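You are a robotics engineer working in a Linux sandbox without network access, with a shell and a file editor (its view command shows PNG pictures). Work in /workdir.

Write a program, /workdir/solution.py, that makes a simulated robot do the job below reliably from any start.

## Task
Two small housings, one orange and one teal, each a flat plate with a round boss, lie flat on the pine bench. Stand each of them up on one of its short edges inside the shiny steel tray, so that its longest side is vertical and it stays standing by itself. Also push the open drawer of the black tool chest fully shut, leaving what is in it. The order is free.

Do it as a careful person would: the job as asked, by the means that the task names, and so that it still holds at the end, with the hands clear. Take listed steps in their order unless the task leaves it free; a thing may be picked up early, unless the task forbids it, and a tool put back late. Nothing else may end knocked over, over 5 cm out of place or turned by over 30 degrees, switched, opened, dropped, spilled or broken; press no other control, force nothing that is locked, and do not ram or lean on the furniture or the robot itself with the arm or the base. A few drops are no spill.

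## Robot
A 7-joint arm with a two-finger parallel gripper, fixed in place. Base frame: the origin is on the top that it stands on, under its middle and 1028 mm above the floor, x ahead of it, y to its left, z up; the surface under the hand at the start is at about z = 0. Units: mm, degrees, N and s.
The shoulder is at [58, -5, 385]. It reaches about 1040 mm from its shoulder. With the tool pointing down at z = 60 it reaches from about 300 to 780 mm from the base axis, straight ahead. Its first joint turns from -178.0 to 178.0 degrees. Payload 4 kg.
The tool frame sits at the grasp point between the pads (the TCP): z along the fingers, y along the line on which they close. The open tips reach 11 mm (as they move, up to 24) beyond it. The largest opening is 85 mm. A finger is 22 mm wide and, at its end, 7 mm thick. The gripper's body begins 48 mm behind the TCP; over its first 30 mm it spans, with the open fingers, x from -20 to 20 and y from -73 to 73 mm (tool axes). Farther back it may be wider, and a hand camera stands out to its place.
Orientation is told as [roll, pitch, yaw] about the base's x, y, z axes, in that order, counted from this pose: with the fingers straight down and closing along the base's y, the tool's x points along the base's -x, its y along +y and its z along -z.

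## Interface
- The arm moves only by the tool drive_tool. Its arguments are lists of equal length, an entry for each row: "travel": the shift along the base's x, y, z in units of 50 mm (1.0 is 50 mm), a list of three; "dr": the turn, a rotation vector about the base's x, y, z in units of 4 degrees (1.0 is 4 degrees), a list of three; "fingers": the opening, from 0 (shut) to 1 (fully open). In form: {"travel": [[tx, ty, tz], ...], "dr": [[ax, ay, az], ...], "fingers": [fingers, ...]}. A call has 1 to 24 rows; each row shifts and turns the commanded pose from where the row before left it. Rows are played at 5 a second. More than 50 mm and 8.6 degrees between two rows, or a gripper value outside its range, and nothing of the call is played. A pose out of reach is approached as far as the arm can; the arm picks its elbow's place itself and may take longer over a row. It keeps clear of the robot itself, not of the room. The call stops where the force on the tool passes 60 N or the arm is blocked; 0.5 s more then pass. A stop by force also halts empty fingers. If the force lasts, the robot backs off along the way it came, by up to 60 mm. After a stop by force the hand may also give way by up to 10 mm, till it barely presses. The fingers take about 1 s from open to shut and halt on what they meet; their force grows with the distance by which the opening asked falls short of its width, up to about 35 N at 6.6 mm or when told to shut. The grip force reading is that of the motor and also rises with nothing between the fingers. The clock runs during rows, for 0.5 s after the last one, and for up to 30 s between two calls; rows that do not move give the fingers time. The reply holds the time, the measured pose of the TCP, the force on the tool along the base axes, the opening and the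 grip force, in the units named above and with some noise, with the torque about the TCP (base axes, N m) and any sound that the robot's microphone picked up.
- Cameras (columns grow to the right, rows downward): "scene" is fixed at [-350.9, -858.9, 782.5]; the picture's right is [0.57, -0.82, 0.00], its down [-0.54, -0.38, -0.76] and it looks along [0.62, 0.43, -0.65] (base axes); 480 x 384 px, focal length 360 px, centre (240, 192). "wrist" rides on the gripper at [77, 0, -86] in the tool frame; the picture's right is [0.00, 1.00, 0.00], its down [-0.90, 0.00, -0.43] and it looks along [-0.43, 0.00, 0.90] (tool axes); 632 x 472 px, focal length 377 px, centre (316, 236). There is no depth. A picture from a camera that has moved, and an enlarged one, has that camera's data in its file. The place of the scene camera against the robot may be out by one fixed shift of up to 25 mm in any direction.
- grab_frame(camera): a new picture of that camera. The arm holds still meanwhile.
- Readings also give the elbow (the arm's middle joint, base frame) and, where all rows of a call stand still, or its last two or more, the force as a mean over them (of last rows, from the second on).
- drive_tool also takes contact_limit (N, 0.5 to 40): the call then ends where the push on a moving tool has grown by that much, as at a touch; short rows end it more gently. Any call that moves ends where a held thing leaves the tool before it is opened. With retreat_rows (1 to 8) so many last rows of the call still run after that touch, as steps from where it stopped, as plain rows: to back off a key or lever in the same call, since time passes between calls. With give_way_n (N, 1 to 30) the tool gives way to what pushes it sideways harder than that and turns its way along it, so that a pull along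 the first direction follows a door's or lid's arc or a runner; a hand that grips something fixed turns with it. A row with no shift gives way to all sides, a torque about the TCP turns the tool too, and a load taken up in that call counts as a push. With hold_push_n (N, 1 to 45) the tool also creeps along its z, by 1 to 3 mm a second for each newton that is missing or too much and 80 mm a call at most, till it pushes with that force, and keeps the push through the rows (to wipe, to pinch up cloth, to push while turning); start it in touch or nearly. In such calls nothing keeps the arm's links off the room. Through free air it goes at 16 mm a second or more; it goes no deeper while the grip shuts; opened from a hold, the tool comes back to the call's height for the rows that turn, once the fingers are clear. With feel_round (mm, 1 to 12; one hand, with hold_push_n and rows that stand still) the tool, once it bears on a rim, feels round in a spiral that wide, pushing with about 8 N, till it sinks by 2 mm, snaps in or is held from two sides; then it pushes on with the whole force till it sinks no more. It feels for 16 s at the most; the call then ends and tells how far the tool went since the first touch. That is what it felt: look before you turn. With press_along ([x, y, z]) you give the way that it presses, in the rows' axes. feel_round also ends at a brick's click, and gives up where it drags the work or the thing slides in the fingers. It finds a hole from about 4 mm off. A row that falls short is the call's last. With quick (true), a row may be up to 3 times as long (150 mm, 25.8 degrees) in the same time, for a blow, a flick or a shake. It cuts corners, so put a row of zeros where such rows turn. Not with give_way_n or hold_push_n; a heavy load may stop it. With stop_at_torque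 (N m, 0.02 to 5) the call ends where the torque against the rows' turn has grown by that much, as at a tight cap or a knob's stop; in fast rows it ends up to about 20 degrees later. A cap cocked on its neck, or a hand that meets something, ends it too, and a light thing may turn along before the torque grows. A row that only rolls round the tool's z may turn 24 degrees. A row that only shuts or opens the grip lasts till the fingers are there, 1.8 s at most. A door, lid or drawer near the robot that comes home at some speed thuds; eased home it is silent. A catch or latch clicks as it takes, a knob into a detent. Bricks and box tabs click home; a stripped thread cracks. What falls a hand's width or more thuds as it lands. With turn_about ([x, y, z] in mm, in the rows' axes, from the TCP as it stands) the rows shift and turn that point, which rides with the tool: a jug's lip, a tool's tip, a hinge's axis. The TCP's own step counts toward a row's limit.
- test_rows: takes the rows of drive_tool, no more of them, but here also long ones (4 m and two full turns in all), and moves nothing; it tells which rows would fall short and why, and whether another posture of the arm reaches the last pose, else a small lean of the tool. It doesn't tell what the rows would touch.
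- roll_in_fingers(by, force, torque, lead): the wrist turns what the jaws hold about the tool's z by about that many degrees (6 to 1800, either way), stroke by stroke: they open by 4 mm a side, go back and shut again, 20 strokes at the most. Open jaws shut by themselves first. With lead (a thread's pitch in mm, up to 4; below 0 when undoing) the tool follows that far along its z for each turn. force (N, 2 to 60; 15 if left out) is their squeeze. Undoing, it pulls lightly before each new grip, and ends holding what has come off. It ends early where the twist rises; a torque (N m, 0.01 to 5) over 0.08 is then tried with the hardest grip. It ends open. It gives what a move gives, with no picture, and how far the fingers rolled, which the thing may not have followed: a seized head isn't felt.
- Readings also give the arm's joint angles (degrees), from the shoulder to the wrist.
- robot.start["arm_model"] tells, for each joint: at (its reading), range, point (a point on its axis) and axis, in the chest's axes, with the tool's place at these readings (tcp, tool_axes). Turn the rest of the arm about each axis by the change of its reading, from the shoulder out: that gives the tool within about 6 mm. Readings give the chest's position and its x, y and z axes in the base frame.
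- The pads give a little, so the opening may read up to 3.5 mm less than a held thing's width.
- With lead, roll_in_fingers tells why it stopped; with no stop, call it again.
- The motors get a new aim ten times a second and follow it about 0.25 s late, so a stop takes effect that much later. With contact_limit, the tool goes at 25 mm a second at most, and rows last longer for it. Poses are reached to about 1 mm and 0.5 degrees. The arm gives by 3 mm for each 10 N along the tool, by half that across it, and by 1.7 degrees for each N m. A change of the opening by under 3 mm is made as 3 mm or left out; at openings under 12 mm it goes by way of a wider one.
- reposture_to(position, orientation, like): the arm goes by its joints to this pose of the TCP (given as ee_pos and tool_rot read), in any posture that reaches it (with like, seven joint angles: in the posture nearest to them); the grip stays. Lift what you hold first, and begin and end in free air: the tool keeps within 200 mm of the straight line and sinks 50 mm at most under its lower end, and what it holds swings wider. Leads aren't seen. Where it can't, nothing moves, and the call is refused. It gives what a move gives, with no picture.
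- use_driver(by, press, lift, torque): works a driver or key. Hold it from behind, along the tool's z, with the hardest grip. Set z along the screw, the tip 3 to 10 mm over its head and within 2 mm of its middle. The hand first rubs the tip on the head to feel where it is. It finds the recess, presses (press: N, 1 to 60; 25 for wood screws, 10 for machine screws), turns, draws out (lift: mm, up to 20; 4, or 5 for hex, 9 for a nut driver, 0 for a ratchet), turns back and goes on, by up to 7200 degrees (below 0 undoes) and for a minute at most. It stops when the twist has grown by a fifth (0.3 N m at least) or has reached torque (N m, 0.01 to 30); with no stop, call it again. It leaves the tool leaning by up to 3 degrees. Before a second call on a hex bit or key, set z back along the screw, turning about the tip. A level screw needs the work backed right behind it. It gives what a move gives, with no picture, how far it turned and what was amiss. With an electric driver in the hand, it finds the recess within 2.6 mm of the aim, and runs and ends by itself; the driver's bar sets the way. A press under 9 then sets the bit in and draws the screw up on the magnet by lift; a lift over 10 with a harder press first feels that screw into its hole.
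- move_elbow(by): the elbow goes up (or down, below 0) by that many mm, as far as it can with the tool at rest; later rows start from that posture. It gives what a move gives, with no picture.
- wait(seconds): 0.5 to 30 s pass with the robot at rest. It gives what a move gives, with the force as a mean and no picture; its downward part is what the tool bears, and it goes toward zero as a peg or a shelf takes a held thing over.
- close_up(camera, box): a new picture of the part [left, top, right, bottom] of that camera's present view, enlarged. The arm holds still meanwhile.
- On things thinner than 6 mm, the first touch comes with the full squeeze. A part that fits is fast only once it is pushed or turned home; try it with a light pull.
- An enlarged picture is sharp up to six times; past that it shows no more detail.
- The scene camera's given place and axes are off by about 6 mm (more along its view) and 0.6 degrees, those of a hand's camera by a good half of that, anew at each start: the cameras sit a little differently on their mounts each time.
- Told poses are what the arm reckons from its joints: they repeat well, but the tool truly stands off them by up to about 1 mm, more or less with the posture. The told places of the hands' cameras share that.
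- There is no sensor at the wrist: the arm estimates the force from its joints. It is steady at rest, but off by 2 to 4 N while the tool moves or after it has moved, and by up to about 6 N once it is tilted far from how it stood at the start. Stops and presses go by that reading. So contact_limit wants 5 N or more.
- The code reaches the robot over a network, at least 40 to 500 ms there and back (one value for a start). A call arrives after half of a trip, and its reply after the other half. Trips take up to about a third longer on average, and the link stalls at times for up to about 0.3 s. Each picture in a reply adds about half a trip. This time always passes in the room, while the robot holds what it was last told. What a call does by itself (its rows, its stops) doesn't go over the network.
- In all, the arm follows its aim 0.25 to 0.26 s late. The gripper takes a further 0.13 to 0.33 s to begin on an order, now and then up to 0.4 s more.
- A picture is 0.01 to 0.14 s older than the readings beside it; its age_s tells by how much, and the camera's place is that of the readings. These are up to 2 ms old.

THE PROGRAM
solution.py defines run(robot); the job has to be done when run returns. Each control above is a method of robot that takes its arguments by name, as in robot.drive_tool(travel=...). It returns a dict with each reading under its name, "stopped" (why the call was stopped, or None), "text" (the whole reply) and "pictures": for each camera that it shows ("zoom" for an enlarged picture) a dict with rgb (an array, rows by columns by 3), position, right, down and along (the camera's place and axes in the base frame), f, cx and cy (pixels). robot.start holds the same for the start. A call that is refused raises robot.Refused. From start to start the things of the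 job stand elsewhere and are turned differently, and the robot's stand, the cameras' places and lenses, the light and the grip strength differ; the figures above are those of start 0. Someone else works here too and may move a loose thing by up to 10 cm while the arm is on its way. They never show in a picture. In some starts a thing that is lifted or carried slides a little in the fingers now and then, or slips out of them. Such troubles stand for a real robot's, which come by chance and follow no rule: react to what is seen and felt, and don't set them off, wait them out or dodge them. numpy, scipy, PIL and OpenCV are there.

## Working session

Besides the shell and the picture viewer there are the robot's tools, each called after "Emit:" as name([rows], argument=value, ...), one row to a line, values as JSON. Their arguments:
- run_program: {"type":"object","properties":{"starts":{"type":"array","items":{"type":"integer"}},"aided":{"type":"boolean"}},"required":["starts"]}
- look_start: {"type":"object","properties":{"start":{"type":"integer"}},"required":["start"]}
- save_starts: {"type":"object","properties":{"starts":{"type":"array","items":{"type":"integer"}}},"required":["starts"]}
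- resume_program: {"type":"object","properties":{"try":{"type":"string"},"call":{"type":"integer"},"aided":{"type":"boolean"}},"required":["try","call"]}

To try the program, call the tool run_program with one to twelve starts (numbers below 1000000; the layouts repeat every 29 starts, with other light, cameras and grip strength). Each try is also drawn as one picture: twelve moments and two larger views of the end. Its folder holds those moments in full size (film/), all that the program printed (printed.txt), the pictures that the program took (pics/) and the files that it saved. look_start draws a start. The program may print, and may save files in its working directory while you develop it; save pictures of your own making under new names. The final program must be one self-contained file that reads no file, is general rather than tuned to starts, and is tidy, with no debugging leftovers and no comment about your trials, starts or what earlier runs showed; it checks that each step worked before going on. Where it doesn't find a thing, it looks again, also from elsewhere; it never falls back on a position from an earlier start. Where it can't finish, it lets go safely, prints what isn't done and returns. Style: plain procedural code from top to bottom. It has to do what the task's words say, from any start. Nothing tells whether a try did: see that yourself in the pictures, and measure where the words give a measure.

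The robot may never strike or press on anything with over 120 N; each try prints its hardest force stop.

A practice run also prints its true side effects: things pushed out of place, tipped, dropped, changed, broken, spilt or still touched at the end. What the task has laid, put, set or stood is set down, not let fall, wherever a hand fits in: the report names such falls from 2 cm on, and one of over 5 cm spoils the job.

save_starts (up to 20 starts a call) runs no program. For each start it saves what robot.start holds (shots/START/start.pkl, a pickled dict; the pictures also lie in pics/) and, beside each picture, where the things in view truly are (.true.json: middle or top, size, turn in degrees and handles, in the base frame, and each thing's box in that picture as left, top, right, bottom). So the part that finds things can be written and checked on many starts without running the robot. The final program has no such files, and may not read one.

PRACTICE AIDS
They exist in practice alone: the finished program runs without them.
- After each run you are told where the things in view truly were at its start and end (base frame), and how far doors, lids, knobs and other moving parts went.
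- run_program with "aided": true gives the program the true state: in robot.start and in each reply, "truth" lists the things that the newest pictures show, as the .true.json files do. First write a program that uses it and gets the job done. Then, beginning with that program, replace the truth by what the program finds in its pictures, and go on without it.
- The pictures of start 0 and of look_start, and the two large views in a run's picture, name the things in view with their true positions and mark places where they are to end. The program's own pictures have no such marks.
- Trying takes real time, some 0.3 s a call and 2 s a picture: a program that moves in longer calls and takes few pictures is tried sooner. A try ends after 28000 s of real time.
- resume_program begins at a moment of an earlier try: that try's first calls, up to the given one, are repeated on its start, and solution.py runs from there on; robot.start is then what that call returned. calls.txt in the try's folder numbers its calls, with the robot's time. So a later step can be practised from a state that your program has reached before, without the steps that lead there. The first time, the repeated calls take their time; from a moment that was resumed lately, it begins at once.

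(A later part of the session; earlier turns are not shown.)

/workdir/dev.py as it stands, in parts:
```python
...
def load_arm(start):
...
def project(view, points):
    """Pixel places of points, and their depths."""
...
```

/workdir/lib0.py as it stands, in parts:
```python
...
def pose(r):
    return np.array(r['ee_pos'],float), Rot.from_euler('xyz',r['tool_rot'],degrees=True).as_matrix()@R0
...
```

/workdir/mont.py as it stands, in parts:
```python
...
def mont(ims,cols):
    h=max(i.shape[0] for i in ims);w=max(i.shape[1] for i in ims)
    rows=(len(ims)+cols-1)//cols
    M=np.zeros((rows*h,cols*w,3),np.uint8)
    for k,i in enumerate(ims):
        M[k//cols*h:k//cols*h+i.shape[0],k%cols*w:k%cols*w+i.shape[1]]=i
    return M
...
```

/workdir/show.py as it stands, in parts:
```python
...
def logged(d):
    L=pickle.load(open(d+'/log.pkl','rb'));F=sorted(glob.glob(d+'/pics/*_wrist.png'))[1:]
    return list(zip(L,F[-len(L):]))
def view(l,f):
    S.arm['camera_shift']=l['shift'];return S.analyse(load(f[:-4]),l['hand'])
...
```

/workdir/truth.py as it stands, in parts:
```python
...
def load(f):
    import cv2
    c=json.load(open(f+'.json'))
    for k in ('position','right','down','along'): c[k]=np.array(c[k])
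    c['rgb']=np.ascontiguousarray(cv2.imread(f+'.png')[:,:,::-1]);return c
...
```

Emit:
run_program(starts=[2,16,17,0,5,6], aided=true)

```text
start 2: the program ran to its end; ended at 258 s after 133 calls; force stops 0; side effects: none; picture: runs/012_start2/film.png
truly, at the start (base frame, mm): orange printed housing middle [78.0, 260.0, 10.0], turned 140.0 degrees; teal printed housing middle [529.0, 144.0, 10.0], turned -171.0 degrees; tool chest tape drawer middle [752.0, -280.0, 38.0], slid to 120.0 (shut 0.0, open 242.0); screw tray middle [410.0, 43.0, 20.0], turned -135.0 degrees; red tape roll middle [531.0, -119.0, 30.0], turned -43.0 degrees; tape measure middle [424.0, 283.0, 33.0], turned -105.0 degrees; tool chest lid middle [877.0, -155.0, 362.0], turned to -0.0 degrees (shut 0.0, open 80.0); orange tape roll middle [582.0, -180.0, 30.0], turned -46.0 degrees; tool chest socket drawer middle [841.0, -191.0, 254.0], slid to 0.0 (shut 0.0, open 242.0); tool chest wrench drawer middle [841.0, -191.0, 204.0], slid to 0.0 (shut 0.0, open 242.0); tool chest bit drawer middle [841.0, -191.0, 154.0], slid to 0.0 (shut 0.0, open 242.0)
truly, at the end (base frame, mm): orange printed housing middle [440.0, 66.0, 29.0], turned -71.0 degrees; screw tray top [410.0, 43.0, 4.0], turned -135.0 degrees; teal printed housing middle [385.0, 16.0, 29.0], turned -82.0 degrees; tool chest tape drawer middle [837.0, -195.0, 38.0], slid to -0.0 (shut 0.0, open 242.0); tape measure middle [424.0, 283.0, 33.0], turned -105.0 degrees; screw tray middle [410.0, 43.0, 20.0], turned -135.0 degrees; pliers middle [212.0, 435.0, 8.0], turned -125.0 degrees
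truly, parts that move: tool chest tape drawer slides from 0 (shut) to 242 (open) mm: 120 at the start, -0 to 120 on the way, -0 at the end; tool chest lid turns from 0 (shut) to 80 (open) degrees: -0 at the start, -0 to -0 on the way, -0 at the end; tool chest socket drawer slides from 0 (shut) to 242 (open) mm: 0 at the start, 0 to 0 on the way, 0 at the end; tool chest wrench drawer slides from 0 (shut) to 242 (open) mm: 0 at the start, 0 to 0 on the way, 0 at the end; tool chest bit drawer slides from 0 (shut) to 242 (open) mm: 0 at the start, 0 to 0 on the way, 0 at the end; tool chest driver drawer slides from 0 (shut) to 242 (open) mm: 0 at the start, 0 to 0 on the way, 0 at the end
Done: drawer shut, both housings stand in the tray.

start 16: the program ran to its end; ended at 388 s after 182 calls; force stops 0; side effects: none; picture: runs/012_start16/film.png
truly, at the start (base frame, mm): orange printed housing middle [605.0, 188.0, 10.0], turned 114.0 degrees; screw tray top [481.0, -28.0, 4.0], turned -135.0 degrees; teal printed housing middle [375.0, 47.0, 10.0], turned 164.0 degrees; tool chest tape drawer middle [823.0, -351.0, 38.0], slid to 120.0 (shut 0.0, open 242.0); tape measure middle [495.0, 212.0, 33.0], turned -105.0 degrees; screw tray middle [481.0, -28.0, 20.0], turned -135.0 degrees; red tape roll middle [602.0, -190.0, 30.0], turned -43.0 degrees
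truly, at the end (base frame, mm): orange printed housing middle [517.0, 9.0, 29.0], turned 150.0 degrees; screw tray top [481.0, -28.0, 4.0], turned -135.0 degrees; teal printed housing middle [450.0, -54.0, 29.0], turned -119.0 degrees; tool chest tape drawer middle [908.0, -266.0, 38.0], slid to 0.0 (shut 0.0, open 242.0); screw tray middle [481.0, -28.0, 20.0], turned -135.0 degrees; tape measure middle [495.0, 212.0, 33.0], turned -105.0 degrees; pliers middle [283.0, 364.0, 8.0], turned -125.0 degrees
truly, parts that move: tool chest tape drawer slides from 0 (shut) to 242 (open) mm: 120 at the start, -0 to 120 on the way, 0 at the end; tool chest socket drawer slides from 0 (shut) to 242 (open) mm: 0 at the start, 0 to 0 on the way, 0 at the end; tool chest wrench drawer slides from 0 (shut) to 242 (open) mm: 0 at the start, 0 to 0 on the way, 0 at the end; tool chest bit drawer slides from 0 (shut) to 242 (open) mm: 0 at the start, 0 to 0 on the way, 0 at the end; tool chest driver drawer slides from 0 (shut) to 242 (open) mm: 0 at the start, 0 to 0 on the way, 0 at the end; tool chest lid turns from 0 (shut) to 80 (open) degrees: -0 at the start, -0 to -0 on the way, -0 at the end
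Done: drawer shut, both housings stand in the tray.

start 17: the program ran to its end; ended at 207 s after 95 calls; force stops 0; side effects: none; picture: runs/012_start17/film.png
truly, at the start (base frame, mm): orange printed housing middle [305.0, -208.0, 10.0], turned -162.0 degrees; screw tray top [320.0, -460.0, 4.0], turned 180.0 degrees; teal printed housing middle [118.0, -236.0, 10.0], turned 5.0 degrees; tool chest tape drawer middle [333.0, -930.0, 38.0], slid to 120.0 (shut 0.0, open 242.0)
truly, at the end (base frame, mm): orange printed housing middle [364.0, -457.0, 29.0], turned 152.0 degrees; screw tray top [320.0, -460.0, 4.0], turned 180.0 degrees; teal printed housing middle [281.0, -460.0, 29.0], turned 13.0 degrees; tool chest tape drawer middle [453.0, -930.0, 38.0], slid to 0.0 (shut 0.0, open 242.0); screw tray middle [320.0, -460.0, 20.0], turned 180.0 degrees; tape measure middle [500.0, -300.0, 33.0], turned -150.0 degrees
truly, parts that move: tool chest tape drawer slides from 0 (shut) to 242 (open) mm: 120 at the start, -0 to 120 on the way, 0 at the end; tool chest driver drawer slides from 0 (shut) to 242 (open) mm: 0 at the start, 0 to 0 on the way, 0 at the end; tool chest bit drawer slides from 0 (shut) to 242 (open) mm: 0 at the start, 0 to 0 on the way, 0 at the end; tool chest wrench drawer slides from 0 (shut) to 242 (open) mm: 0 at the start, 0 to 0 on the way, 0 at the end; tool chest socket drawer slides from 0 (shut) to 242 (open) mm: 0 at the start, 0 to 0 on the way, 0 at the end
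Done: drawer shut, both housings stand in the tray.

start 0: the program ran to its end; ended at 341 s after 156 calls; force stops 0; side effects: none; picture: runs/012_start0/film.png
truly, at the start (base frame, mm): orange printed housing middle [455.0, -132.0, 10.0], turned 174.0 degrees; screw tray top [270.0, -410.0, 4.0], turned 180.0 degrees; teal printed housing middle [82.0, -259.0, 10.0], turned 90.0 degrees; tool chest tape drawer middle [283.0, -880.0, 38.0], slid to 120.0 (shut 0.0, open 242.0); blue tape roll middle [569.0, -178.0, 390.0], turned -93.0 degrees; tape measure middle [450.0, -250.0, 33.0], turned -150.0 degrees; teal tape roll middle [568.0, -97.0, 390.0], turned -88.0 degrees; rubber mallet middle [610.0, -191.0, 626.0], turned 179.0 degrees; spanner middle [610.0, -114.0, 491.0], turned 168.0 degrees; green tape roll middle [569.0, -18.0, 390.0], turned -94.0 degrees; screw tray middle [270.0, -410.0, 20.0], turned 180.0 degrees; yellow tape roll middle [567.0, 61.0, 390.0], turned -90.0 degrees; pliers middle [408.0, 7.0, 8.0], turned -170.0 degrees; forty grit flap disc middle [359.0, -653.0, 26.0], turned -89.0 degrees
truly, at the end (base frame, mm): orange printed housing middle [315.0, -391.0, 29.0], turned 120.0 degrees; screw tray top [270.0, -410.0, 4.0], turned 180.0 degrees; teal printed housing middle [223.0, -412.0, 29.0], turned -112.0 degrees; tool chest tape drawer middle [403.0, -880.0, 38.0], slid to 0.0 (shut 0.0, open 242.0); screw tray middle [270.0, -410.0, 20.0], turned 180.0 degrees; red nut driver middle [426.0, -597.0, 109.0], turned -92.0 degrees; red tape roll middle [372.0, -610.0, 30.0], turned -88.0 degrees; tape measure middle [450.0, -250.0, 33.0], turned -150.0 degrees
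truly, parts that move: tool chest tape drawer slides from 0 (shut) to 242 (open) mm: 120 at the start, -0 to 120 on the way, 0 at the end; tool chest driver drawer slides from 0 (shut) to 242 (open) mm: 0 at the start, 0 to 0 on the way, 0 at the end; tool chest bit drawer slides from 0 (shut) to 242 (open) mm: 0 at the start, 0 to 0 on the way, 0 at the end; tool chest wrench drawer slides from 0 (shut) to 242 (open) mm: 0 at the start, 0 to 0 on the way, 0 at the end; tool chest socket drawer slides from 0 (shut) to 242 (open) mm: 0 at the start, 0 to 0 on the way, 0 at the end
Done: drawer shut, both housings stand in the tray.

start 5: the program ran to its end; ended at 525 s after 226 calls; force stops 0; side effects: none; picture: runs/012_start5/film.png
truly, at the start (base frame, mm): orange printed housing middle [388.0, -28.0, 10.0], turned -123.0 degrees; screw tray top [516.0, -64.0, 4.0], turned -135.0 degrees; teal printed housing middle [436.0, 152.0, 10.0], turned 28.0 degrees; tool chest tape drawer middle [858.0, -386.0, 38.0], slid to 120.0 (shut 0.0, open 242.0); red tape roll middle [637.0, -225.0, 30.0], turned -43.0 degrees; screw tray middle [516.0, -64.0, 20.0], turned -135.0 degrees; orange tape roll middle [688.0, -286.0, 30.0], turned -46.0 degrees; forty grit flap disc middle [751.0, -172.0, 26.0], turned -44.0 degrees; yellow tape roll middle [744.0, -337.0, 30.0], turned -46.0 degrees
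truly, at the end (base frame, mm): orange printed housing middle [535.0, -25.0, 29.0], turned -175.0 degrees; screw tray top [516.0, -64.0, 4.0], turned -135.0 degrees; teal printed housing middle [482.0, -99.0, 29.0], turned 121.0 degrees; tool chest tape drawer middle [943.0, -301.0, 38.0], slid to 0.0 (shut 0.0, open 242.0); screw tray middle [516.0, -64.0, 20.0], turned -135.0 degrees; tape measure middle [530.0, 177.0, 33.0], turned -105.0 degrees
truly, parts that move: tool chest tape drawer slides from 0 (shut) to 242 (open) mm: 120 at the start, -0 to 120 on the way, 0 at the end; tool chest driver drawer slides from 0 (shut) to 242 (open) mm: 0 at the start, 0 to 0 on the way, 0 at the end; tool chest bit drawer slides from 0 (shut) to 242 (open) mm: 0 at the start, 0 to 0 on the way, 0 at the end; tool chest wrench drawer slides from 0 (shut) to 242 (open) mm: 0 at the start, 0 to 0 on the way, 0 at the end; tool chest socket drawer slides from 0 (shut) to 242 (open) mm: 0 at the start, 0 to 0 on the way, 0 at the end
Done: drawer shut, both housings stand in the tray.

start 6: the program ran to its end; ended at 368 s after 177 calls; force stops 0; side effects: none; picture: runs/012_start6/film.png
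truly, at the start (base frame, mm): orange printed housing middle [348.0, 222.0, 10.0], turned -173.0 degrees; screw tray top [481.0, -28.0, 4.0], turned -135.0 degrees; teal printed housing middle [367.0, 14.0, 10.0], turned -80.0 degrees; tool chest tape drawer middle [823.0, -351.0, 38.0], slid to 120.0 (shut 0.0, open 242.0); red tape roll middle [602.0, -190.0, 30.0], turned -43.0 degrees; orange tape roll middle [653.0, -251.0, 30.0], turned -46.0 degrees; yellow tape roll middle [708.0, -302.0, 30.0], turned -46.0 degrees; screw tray middle [481.0, -28.0, 20.0], turned -135.0 degrees; green tape roll middle [758.0, -362.0, 30.0], turned -45.0 degrees; forty grit flap disc middle [716.0, -137.0, 26.0], turned -44.0 degrees
truly, at the end (base frame, mm): orange printed housing middle [452.0, -55.0, 29.0], turned 69.0 degrees; screw tray top [481.0, -28.0, 4.0], turned -135.0 degrees; teal printed housing middle [507.0, 2.0, 29.0], turned 20.0 degrees; tool chest tape drawer middle [908.0, -266.0, 38.0], slid to 0.0 (shut 0.0, open 242.0); screw tray middle [481.0, -28.0, 20.0], turned -135.0 degrees; tape measure middle [495.0, 212.0, 33.0], turned -105.0 degrees
truly, parts that move: tool chest tape drawer slides from 0 (shut) to 242 (open) mm: 120 at the start, 0 to 120 on the way, 0 at the end; tool chest socket drawer slides from 0 (shut) to 242 (open) mm: 0 at the start, 0 to 0 on the way, 0 at the end; tool chest lid turns from 0 (shut) to 80 (open) degrees: -0 at the start, -0 to -0 on the way, -0 at the end; tool chest wrench drawer slides from 0 (shut) to 242 (open) mm: 0 at the start, 0 to 0 on the way, 0 at the end; tool chest bit drawer slides from 0 (shut) to 242 (open) mm: 0 at the start, 0 to 0 on the way, 0 at the end; tool chest driver drawer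 slides from 0 (shut) to 242 (open) mm: 0 at the start, 0 to 0 on the way, 0 at the end
Done: drawer shut, both housings stand in the tray.
```

```bash
cd /workdir && cat > brief.sh <<'E'
for d in "$@"; do echo "== $d"; grep -E "ROUND|take|LOST|STOP|REFUSED|not |no way|in hand|held|set |touch|carry|SOUND|route None" $d/log.txt | sed -E 's/route ([0-9]+) \[[^]]*\]/r\1/; s/; the commanded pose.*//; s/  +/ /g' | cut -c1-110; done
E
sh brief.sh runs/012_start16 runs/012_start5 runs/012_start6
```

```text
== runs/012_start16
54 SOUND heard: thud
72 ROUND orange
94 take orange 10 40.0 11.0 15 63.2
101 not sighted
101 not ready [ 0. 0. 30.]
133 take orange 26 50.0 11.0 0 67.7
149 in hand [-3.1 0.4 1.4] [-0.3 -1.8 0.2] 0.11 49.9
149 orange flat err [0.9 0.6 0.6] -0.4 tilt 0 0.1 0.11 held
149 r2 carry top 203 len 644 direct 432
156 set [-218. -176. 6.] 0 52.1
156 in hand [-0.3 0.1 4.6] [-0.1 -0.6 0.1] 0.1 49.9
156 orange flat err [-0.9 0.4 5.1] -0.5 tilt 0 0.2 0.1 held
160 in hand [0.3 0.4 3.8] [-0.2 -0.4 0.1] 0.1 49.9
160 orange flat err [-0.7 0.2 5. ] -0.6 tilt 0 0.2 0.1 held
163 touch True [ 0.4 -0.1 5.1] 49.9
189 take orange 22 40.0 11.0 55 75.2
204 in hand [0. 0.5 0.6] [-0. -0.2 0.1] 0.1 40.0
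204 orange flat err [-0.1 0.2 0.1] -0.0 tilt 0 0.1 0.1 held
204 r2 carry top 147 len 324 direct 282
209 REFUSED [ -6. 32. 1. 132. -86. -10. 8.] [ -23. 44. 0. 128. -101. 33. -15.]
209 no way None
211 r2 carry top 209 len 174 direct 136
211 REFUSED [ -21. 24. -18. 128. -122. -22. 46.] [-25. 39. -4. 124. -87. 18. -10.]
211 no way None
212 r2 carry top 267 len 221 direct 179
221 set [45. -0. 29.] -35 36.9
221 in hand [-4.5 0.6 10.7] [-0. -5.7 0. ] 0.09 40.0
221 orange stand err [-5. -4.3 6.9] 37.1 tilt 99 90.2 0.09 held
221 r1 carry top 228 len 173 direct 149
232 r1 carry top 227 len 185 direct 126
237 REFUSED [ 5. 35. -29. 108. -126. -56. 52.] [-23. 44. 0. 127. -99. 33. -15.]
237 no way None
238 r1 carry top 198 len 138 direct 90
244 set [45. 0. 29.] -35 36.4
244 in hand [-4.6 0.4 10.5] [-0. -6.4 0. ] 0.07 40.0
244 orange stand err [-4.8 -4.7 6.8] -23.3 tilt 100 90.2 0.07 held
248 in hand [-4.7 0.5 9.9] [-0. -6.8 0. ] 0.15 40.0
248 orange stand err [-5.1 -4.5 5.9] -23.3 tilt 100 90.2 0.15 held
251 touch True [ 0.1 -0.7 6.8] 40.0
267 ROUND teal
286 take teal 14 40.0 11.0 15 62.5
302 in hand [-4.4 0.6 2.7] [-0.2 1.5 0.2] 0.14 40.0
302 teal flat err [-0.5 -0.3 0.8] 0.4 tilt 0 0.1 0.14 held
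302 r1 carry top 101 len 300 direct 290
306 set [-231. -77. 6.] 15 53.6
306 in hand [-3.5 0.1 2.5] [0.1 3.6 0.2] 0.56 40.0
306 teal flat err [ 0.1 0.1 -0. ] -0.3 tilt 0 0.0 0.56 held
310 in hand [-3.5 -0.2 1.4] [0.1 4.6 0.1] 0.23 40.0
310 teal flat err [ 0.1 1.1 -0.4] -0.2 tilt 0 0.1 0.23 held
314 touch True [0.2 0.1 0.1] 40.0
333 take teal 24 40.0 11.0 55 79.3
349 in hand [-1.1 0.6 2.3] [ 0. -3.5 -0. ] 0.07 40.0
349 teal flat err [-0.5 0.9 0.6] -0.5 tilt 0 0.0 0.07 held
349 r2 carry top 337 len 548 direct 236
361 set [-45. -0. 29.] -35 41.4
361 in hand [-1.3 -0. 4.5] [0. 3. 0.] 0.35 40.0
361 teal stand err [-0.5 0.2 2.4] 54.8 tilt 87 90.1 0.35 held
365 in hand [0.7 0.6 3.2] [ 0.2 -5.8 -0.3] 1.7 40.0
365 teal stand err [-0.1 0.1 3.3] 32.6 tilt 87 90.1 1.7 held
369 touch True [-0.2 0.1 3.3] 40.0
== runs/012_start5
53 SOUND heard: thud
74 ROUND orange
92 take orange 12 50.0 11.0 15 68.5
110 in hand [ 0.1 1.4 -0.1] [-0.3 0.8 0.2] 0.11 50.0
110 orange flat err [ 0.5 -1.4 -0. ] 0.6 tilt 0 0.0 0.11 held
110 r1 carry top 99 len 220 direct 216
114 set [-228. -26. 6.] 15 54.8
114 in hand [0.3 0.6 0.1] [0. 2.2 0.1] 0.09 50.0
114 orange flat err [-0.2 -0.7 0.2] 0.5 tilt 0 0.1 0.09 held
114 STOP stopped in row 13: the held thing left the tool
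119 touch True [ 0.3 0.5 13.8] 39.3
147 take orange 12 40.0 11.0 55 72.5
164 in hand [ 3.9 5.7 -5.5] [ 0.2 -20.2 -0.1] 3.14 39.9
164 orange flat err [1. 0.5 0.6] -0.8 tilt 0 0.1 3.14 held
164 r2 carry top 288 len 768 direct 262
164 SOUND heard: thud
164 STOP the held thing left the tool
170 LOST [ 383. -336. 119.]
170 no way the held thing left the tool
192 take orange 22 40.0 11.0 55 74.1
202 ROUND teal
219 take teal 30 40.0 11.0 0 67.1
227 not sighted
227 not ready [ 0. 0. 30.]
254 take teal 30 50.0 11.0 15 69.5
268 not ready [0. 0. 0.]
289 take teal 36 40.0 11.0 15 67.8
307 in hand [-1.8 1.4 3. ] [-0.1 0.5 0.2] 0.67 39.9
307 teal flat err [1.4 0.7 0.8] 0.2 tilt 0 0.0 0.67 held
307 r1 carry top 101 len 16 direct 15
311 set [ 31. 235. 6.] 15 55.3
311 in hand [-1.1 1. 2.3] [-0. 1.2 0.2] 0.12 39.9
311 teal flat err [ 2.2 -1.2 -0.1] 0.4 tilt 0 0.3 0.12 held
315 in hand [-0.8 0.8 2. ] [-0.1 2.6 0.2] 0.15 39.9
315 teal flat err [ 2.1 -1.1 0.1] 0.5 tilt 0 0.3 0.15 held
320 touch True [-0.1 -0.5 0. ] 39.9
334 ROUND orange
365 take orange 16 40.0 11.0 -45 65.2
383 in hand [-4. 0.5 1. ] [ 0. -6.2 0.2] 0.31 39.9
383 orange flat err [0.7 0.7 0.4] -0.3 tilt 0 0.1 0.31 held
383 r1 carry top 127 len 339 direct 331
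394 set [45. 18. 29.] 45 28.8
394 in hand [-2.2 0.1 3.3] [ 0. -3.3 -0.1] 1.12 39.9
394 orange stand err [-1. -0.4 -0.9] -53.2 tilt 90 90.1 1.12 held
398 in hand [-1.9 0.6 2.1] [-0. -0.9 0.1] 0.22 39.9
398 orange stand err [-0.8 -0.4 -0.8] -60.3 tilt 90 90.1 0.22 held
403 touch True [ 0.1 -0.7 -0.6] 39.9
419 ROUND teal
435 take teal 14 40.0 11.0 50 71.2
450 STOP stopped in row 7: the held thing left the tool
453 LOST [390. 119. 81.]
469 take teal 24 40.0 11.0 55 75.5
488 in hand [-7.8 1.2 7. ] [ 0.2 -5.6 -0.1] 0.13 39.9
488 teal flat err [-0.7 0.3 7.7] -0.6 tilt 5 0.4 0.13 held
488 r2 carry top 134 len 242 direct 222
497 set [-45. -0. 29.] -35 40.6
497 in hand [-13.2 0.8 8.5] [ 0.2 9.8 -0.1] 0.56 39.9
497 teal stand err [ 5.8 5.4 -0.7] 29.1 tilt 97 89.8 0.56 held
502 in hand [-13. 2.1 9. ] [ 0.3 -1.6 -0.3] 2.05 39.9
502 teal stand err [ 5.1 4.7 -0.3] 44.8 tilt 94 89.8 2.05 held
506 touch True [-0.4 -0.2 0.6] 39.9
== runs/012_start6
52 SOUND heard: thud
71 ROUND orange
90 take orange 44 50.0 11.0 -15 67.1
96 not sighted
96 not ready [ 0. 0. 30.]
133 take orange 4 40.0 11.0 -40 57.7
145 not ready [0. 0. 0.]
172 take orange 12 40.0 11.0 15 67.5
187 in hand [-0.4 -0.4 0.2] [ 0.1 -0.5 0. ] 0.14 40.0
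187 orange flat err [-1.8 -0.5 0. ] -0.1 tilt 0 0.1 0.14 held
187 r2 carry top 101 len 521 direct 486
194 set [-226. -122. 6.] 15 51.1
194 in hand [-1. -0.3 1.3] [ 0.1 -1.4 -0. ] 0.25 40.0
194 orange flat err [-0.8 0.5 0.3] -0.5 tilt 0 0.2 0.25 held
197 in hand [ 0.4 0. -0.8] [-0.1 -0.3 0.1] 0.2 40.0
197 orange flat err [-0.8 0.4 -0.1] -0.5 tilt 0 0.2 0.2 held
202 touch True [0.7 0.1 0.1] 40.0
216 ROUND teal
245 take teal 12 40.0 11.0 55 72.2
259 in hand [ 1.3 -0.2 1.3] [-0. -6.3 0.1] 0.09 40.0
259 teal flat err [-0.5 1. 0.5] -0.1 tilt 0 0.2 0.09 held
259 r3 carry top 169 len 267 direct 143
271 set [45. -0. 29.] -35 36.6
271 in hand [-3.2 -0.6 3.1] [-0.3 6.7 0.2] 0.38 40.0
271 teal stand err [0.1 0.3 0.9] -28.1 tilt 90 90.0 0.38 held
275 in hand [-5. -0.8 4.6] [-0.3 15.5 0.2] 0.47 40.0
275 teal stand err [-0.6 -0.3 0.5] 4.6 tilt 90 89.9 0.47 held
279 touch True [0.1 0.3 0.6] 40.0
294 ROUND orange
318 take orange 24 40.0 11.0 55 76.9
333 in hand [-0. -0. 1.] [-0. 0.8 0. ] 0.08 40.0
333 orange flat err [-0.5 0.4 -0.1] -0.3 tilt 0 0.1 0.08 held
333 r3 carry top 232 len 531 direct 214
345 set [-45. -0. 29.] -35 39.4
345 in hand [-1. -0.7 0.9] [-0. 2. 0.] 0.22 40.0
345 orange stand err [ 0.3 -0.3 1.4] -43.5 tilt 90 90.1 0.22 held
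348 in hand [-1.3 -0.1 0.3] [ 0.1 -3.9 -0.2] 1.64 40.0
348 orange stand err [-0.7 -0.2 0.9] -71.5 tilt 90 90.1 1.64 held
352 touch True [0.7 0.3 1. ] 40.0
```

```bash
cd /workdir && awk '$1>=108 && $1<=290' runs/012_start5/log.txt | cut -c1-130; echo; awk '$1>=90 && $1<=150' runs/012_start6/log.txt | cut -c1-130; grep -i refus runs/012_start16/calls.txt | head -5; python3 show.py full 012_start5 147,161,164,192,262,266
```

```text
110   in hand [ 0.1  1.4 -0.1] [-0.3  0.8  0.2] 0.11 50.0
110 orange flat err [ 0.5 -1.4 -0. ] 0.6 tilt 0 0.0 0.11 held
110 route 1 [-65.  51. -30. 104.  20.  42. 124.] carry top 99 len 220 direct 216
114 set [-228.  -26.    6.] 15 54.8
114   in hand [0.3 0.6 0.1] [0.  2.2 0.1] 0.09 50.0
114 orange flat err [-0.2 -0.7  0.2] 0.5 tilt 0 0.1 0.09 held
114   STOP stopped in row 13: the held thing left the tool; the commanded pose is now the measured one
119   touch True [ 0.3  0.5 13.8] 39.3
128 route 1 [-77.  45. -30.  87.  -3.  63. 114.]
133 orange flat err [ 1.8 -0.5  0. ] -0.8 tilt 0 0.0 0.37
133 route 2 [-81.  62.   0. 130.  89. -54.  15.]
147 take orange 12 40.0 11.0 55 72.5
147 orange flat err [ 0.5  0.2 -0. ] -0.7 tilt 0 0.0 0.2 sight [-1.3  0.7 -0. ]
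154 orange flat err [-0.  -0.2 -0. ] -1.2 tilt 0 0.0 1.21 sight [-0.5 -0.3 -0. ]
161 orange flat err [ 0.2 -1.1 -0. ] 1.4 tilt 0 0.0 1.33 sight [ 0.7 -2.3 -0. ]
161   grip 39.9 32.4 [-0.2, 1.0, -0.8]
164   in hand [ 3.9  5.7 -5.5] [  0.2 -20.2  -0.1] 3.14 39.9
164 orange flat err [1.  0.5 0.6] -0.8 tilt 0 0.1 3.14 held
164 route 2 [-26.  45.   0. 118. -85.  33. -29.] carry top 288 len 768 direct 262
164   SOUND heard: thud
164   STOP the held thing left the tool; the commanded pose is now the measured one
170   LOST [ 383. -336.  119.]
170   no way the held thing left the tool; the commanded pose is now the measured one
175 route 1 [-72.  26.   0. 119. 141. -43. -57.]
182 orange flat err [-0.7 -1.6 -0. ] -0.4 tilt 0 0.0 0.25
182 route 1 [-80.  61.   0. 127.  71. -57.   9.]
192 take orange 22 40.0 11.0 55 74.1
192 orange flat err [-0.7 -0.1 -0. ] -2.0 tilt 0 0.0 2.09 sight [-0.   1.5 -0. ]
195 route 1 [-52.  35.  30. 106. 136. -65. -34.]
202 orange flat err [ 0.4 -0.9  0. ] -0.4 tilt 0 0.0 0.61
202 ROUND teal
202 route 2 [ 15.  39.  30.  97. 133. -67. -43.]
212 teal flat err [ 1.8  1.3 -0. ] -0.9 tilt 0 0.0 0.51
212 route 1 [ 43.  45.  30. 115. 137. -31.  45.]
219 take teal 30 40.0 11.0 0 67.1
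219 teal flat err [-0.1  1.4 -0. ] -0.8 tilt 0 0.0 0.31 sight [-1.8  0.2 -0. ]
227   not sighted
227   not ready [ 0.  0. 30.]
235 route 1 [ 13.  34.  30. 108. 143. -67. -23.]
242 teal flat err [ 1.4  2.5 -0.1] -0.4 tilt 0 0.0 0.53
242 route 1 [ 19.  37.  30. 101. 140. -70. -29.]
248 teal flat err [ 1.4  1.9 -0. ] -0.5 tilt 0 0.0 0.51
248 route 1 [ 32.  44.  30. 127. 115. -39. -12.]
254 take teal 30 50.0 11.0 15 69.5
254 teal flat err [ 1.1  0.5 -0.1] -0.3 tilt 0 0.0 0.33 sight [-0.2 -1.4 -0. ]
261 teal flat err [ 0.9  0.1 -0.1] -0.4 tilt 0 0.0 0.32 sight [-0.2 -0.3 -0. ]
268 teal flat err [ 4.1  1.1 -0.1] 0.4 tilt 0 0.0 2.1 sight [ 5.   1.6 -0. ]
268   grip 50.0 32.6 [0.6, 0.3, 0.3]
268   not ready [0. 0. 0.]
278 route 1 [ 19.  37.  30. 101. 140. -70. -29.]
283 teal flat err [ 0.8  1.3 -0. ] 0.1 tilt 0 0.0 0.5
283 route 1 [ 45.  47.  30. 113. 150. -44.  31.]
289 take teal 36 40.0 11.0 15 67.8
289 teal flat err [-1.2  1.1 -0.1] -0.0 tilt 0 0.0 0.26 sight [-1.9 -0.2 -0. ]

90 take orange 44 50.0 11.0 -15 67.1
90 orange flat err [-0.3  2.   0.1] -0.5 tilt 0 0.0 0.27 sight [1.2 2.  0. ]
96   not sighted
96   not ready [ 0.  0. 30.]
103 route 1 [ 10.  34.   0. 103. -29.  56. 129.]
115 orange flat err [-0.5 -0.2  0. ] -0.1 tilt 0 0.0 0.32
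115 teal flat err [-1.2 -0.6 -0. ] 0.1 tilt 0 0.0 0.44
115 route 1 [  1.  24.   0. 122. -37.  44. 129.]
120 orange flat err [-1.   0.2  0. ] 0.3 tilt 0 0.0 0.3
120 teal flat err [-1.  -0.1 -0. ] -0.1 tilt 0 0.0 0.32
120 route 2 [ 29.  58. -30. 141. 129.  68.   8.]
133 take orange 4 40.0 11.0 -40 57.7
133 orange flat err [ 2.6 -0.8  0.1] -0.3 tilt 0 0.0 0.45 sight [ 3.6 -0.9  0. ]
139 orange flat err [ 3.1 -0.4  0.2] 0.1 tilt 0 0.0 0.59 sight [0.4 0.4 0.1]
145 orange flat err [ 3.3 -0.2  0.2] -0.7 tilt 0 0.0 2.16 sight [ 0.6 -0.4  0.1]
145   grip 40.0 22.3 [-1.0, 0.2, 2.6]
145   not ready [0. 0. 0.]
```

View /workdir/v/a.png

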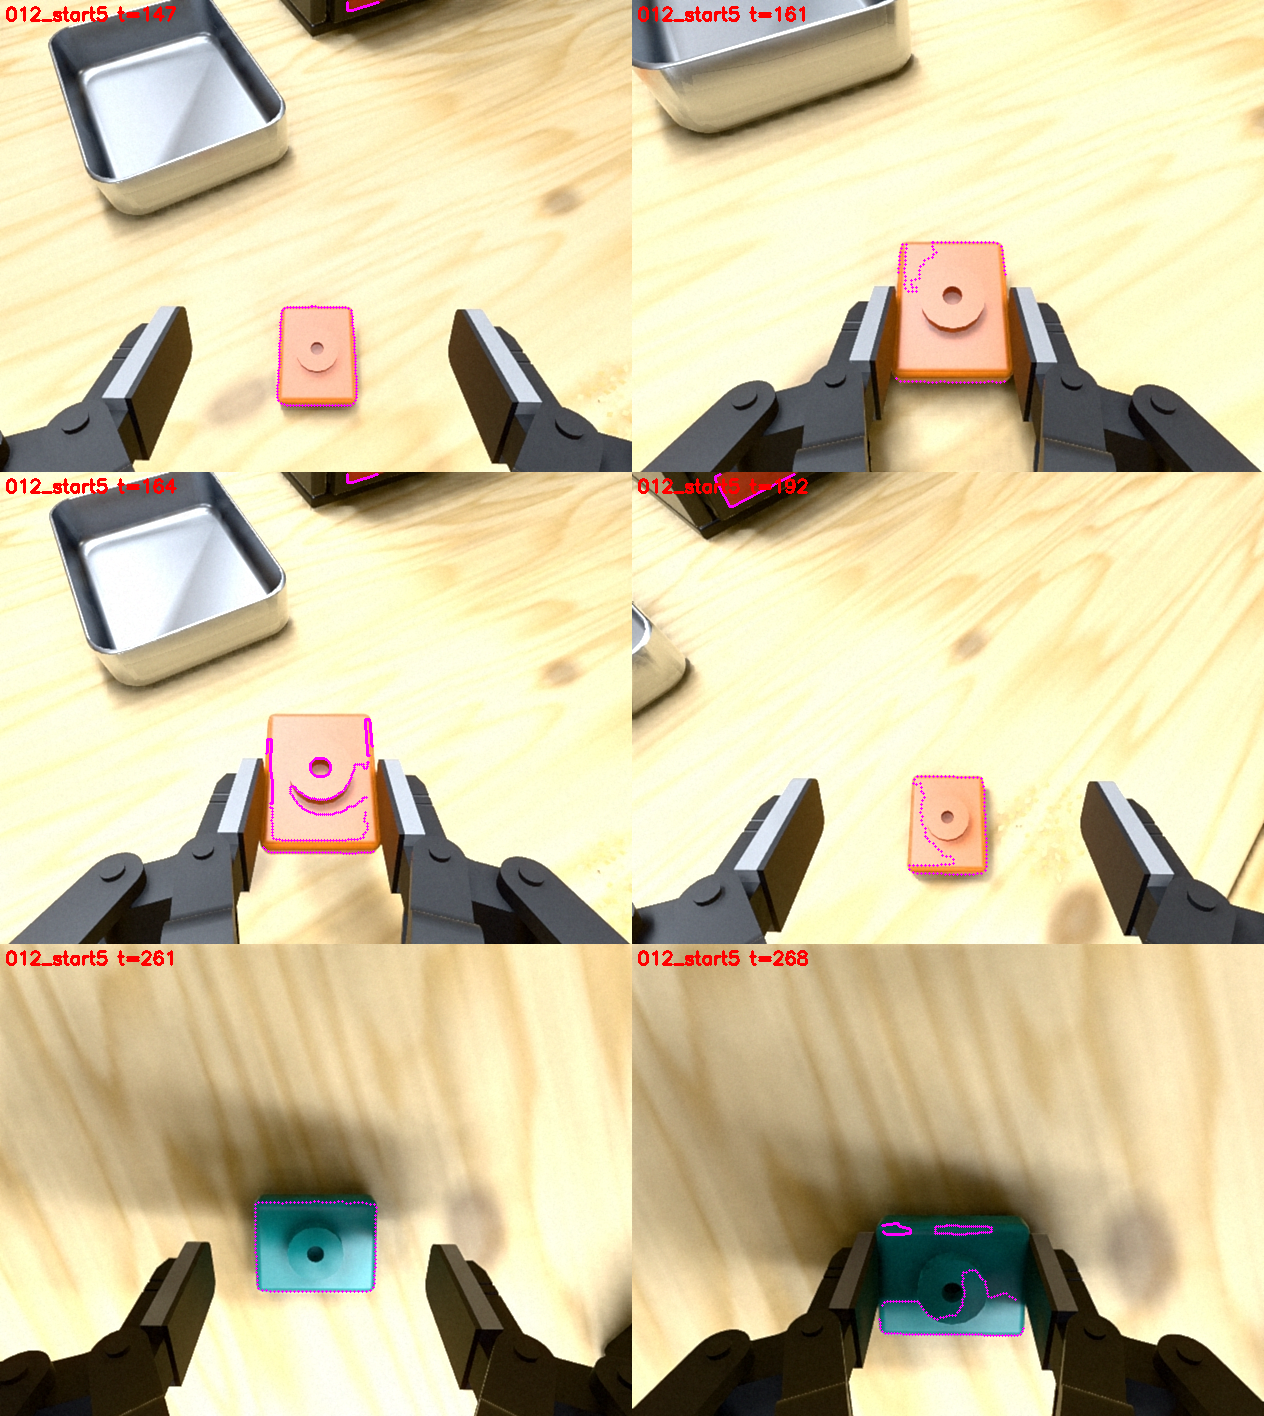

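```bash
cd /workdir && cat > t20.py <<'E'
from show import *
np.set_printoptions(suppress=True,linewidth=200)
S.load_arm(pickle.load(open('shots/0/start.pkl','rb')))
def inhand(pats=('runs/01*',)):
    for d in sorted(sum((glob.glob(p) for p in pats),[])):
        if not os.path.exists(d+'/log.pkl'): continue
        last=-9
        for l,f in logged(d):
            col=l['world']['held']
            if col and l['world']['grip'] is not None and l['hand'][2]>10 and l['t']-last>1.5 and l['truth']:
                last=l['t'];tcp,tool,w=l['hand'];g=l['world']['grip']
                T=[t for t in l['truth'] if t['name'].startswith(col+' printed') and 'top' not in t]
                if T: yield d[5:],l,f,col,(tcp+tool@g[0],tool@g[1]),T[0]
if __name__=='__main__':
    ims=[]
    for d,l,f,col,e,T in list(inhand(('runs/012*',)))[::4]:
        v=view(l,f);px=S.project(v,e[0])[0].astype(int);o=np.clip(px-95,0,[442,282])
        ims.append(cv2.resize(np.ascontiguousarray(v['rgb'][o[1]:o[1]+190,o[0]:o[0]+190,::-1]),None,fx=1.35,fy=1.35,interpolation=cv2.INTER_CUBIC))
    print(len(ims));cv2.imwrite('v/a.png',mont(ims[:20],5))
E
python3 t20.py
```

```text
16
```

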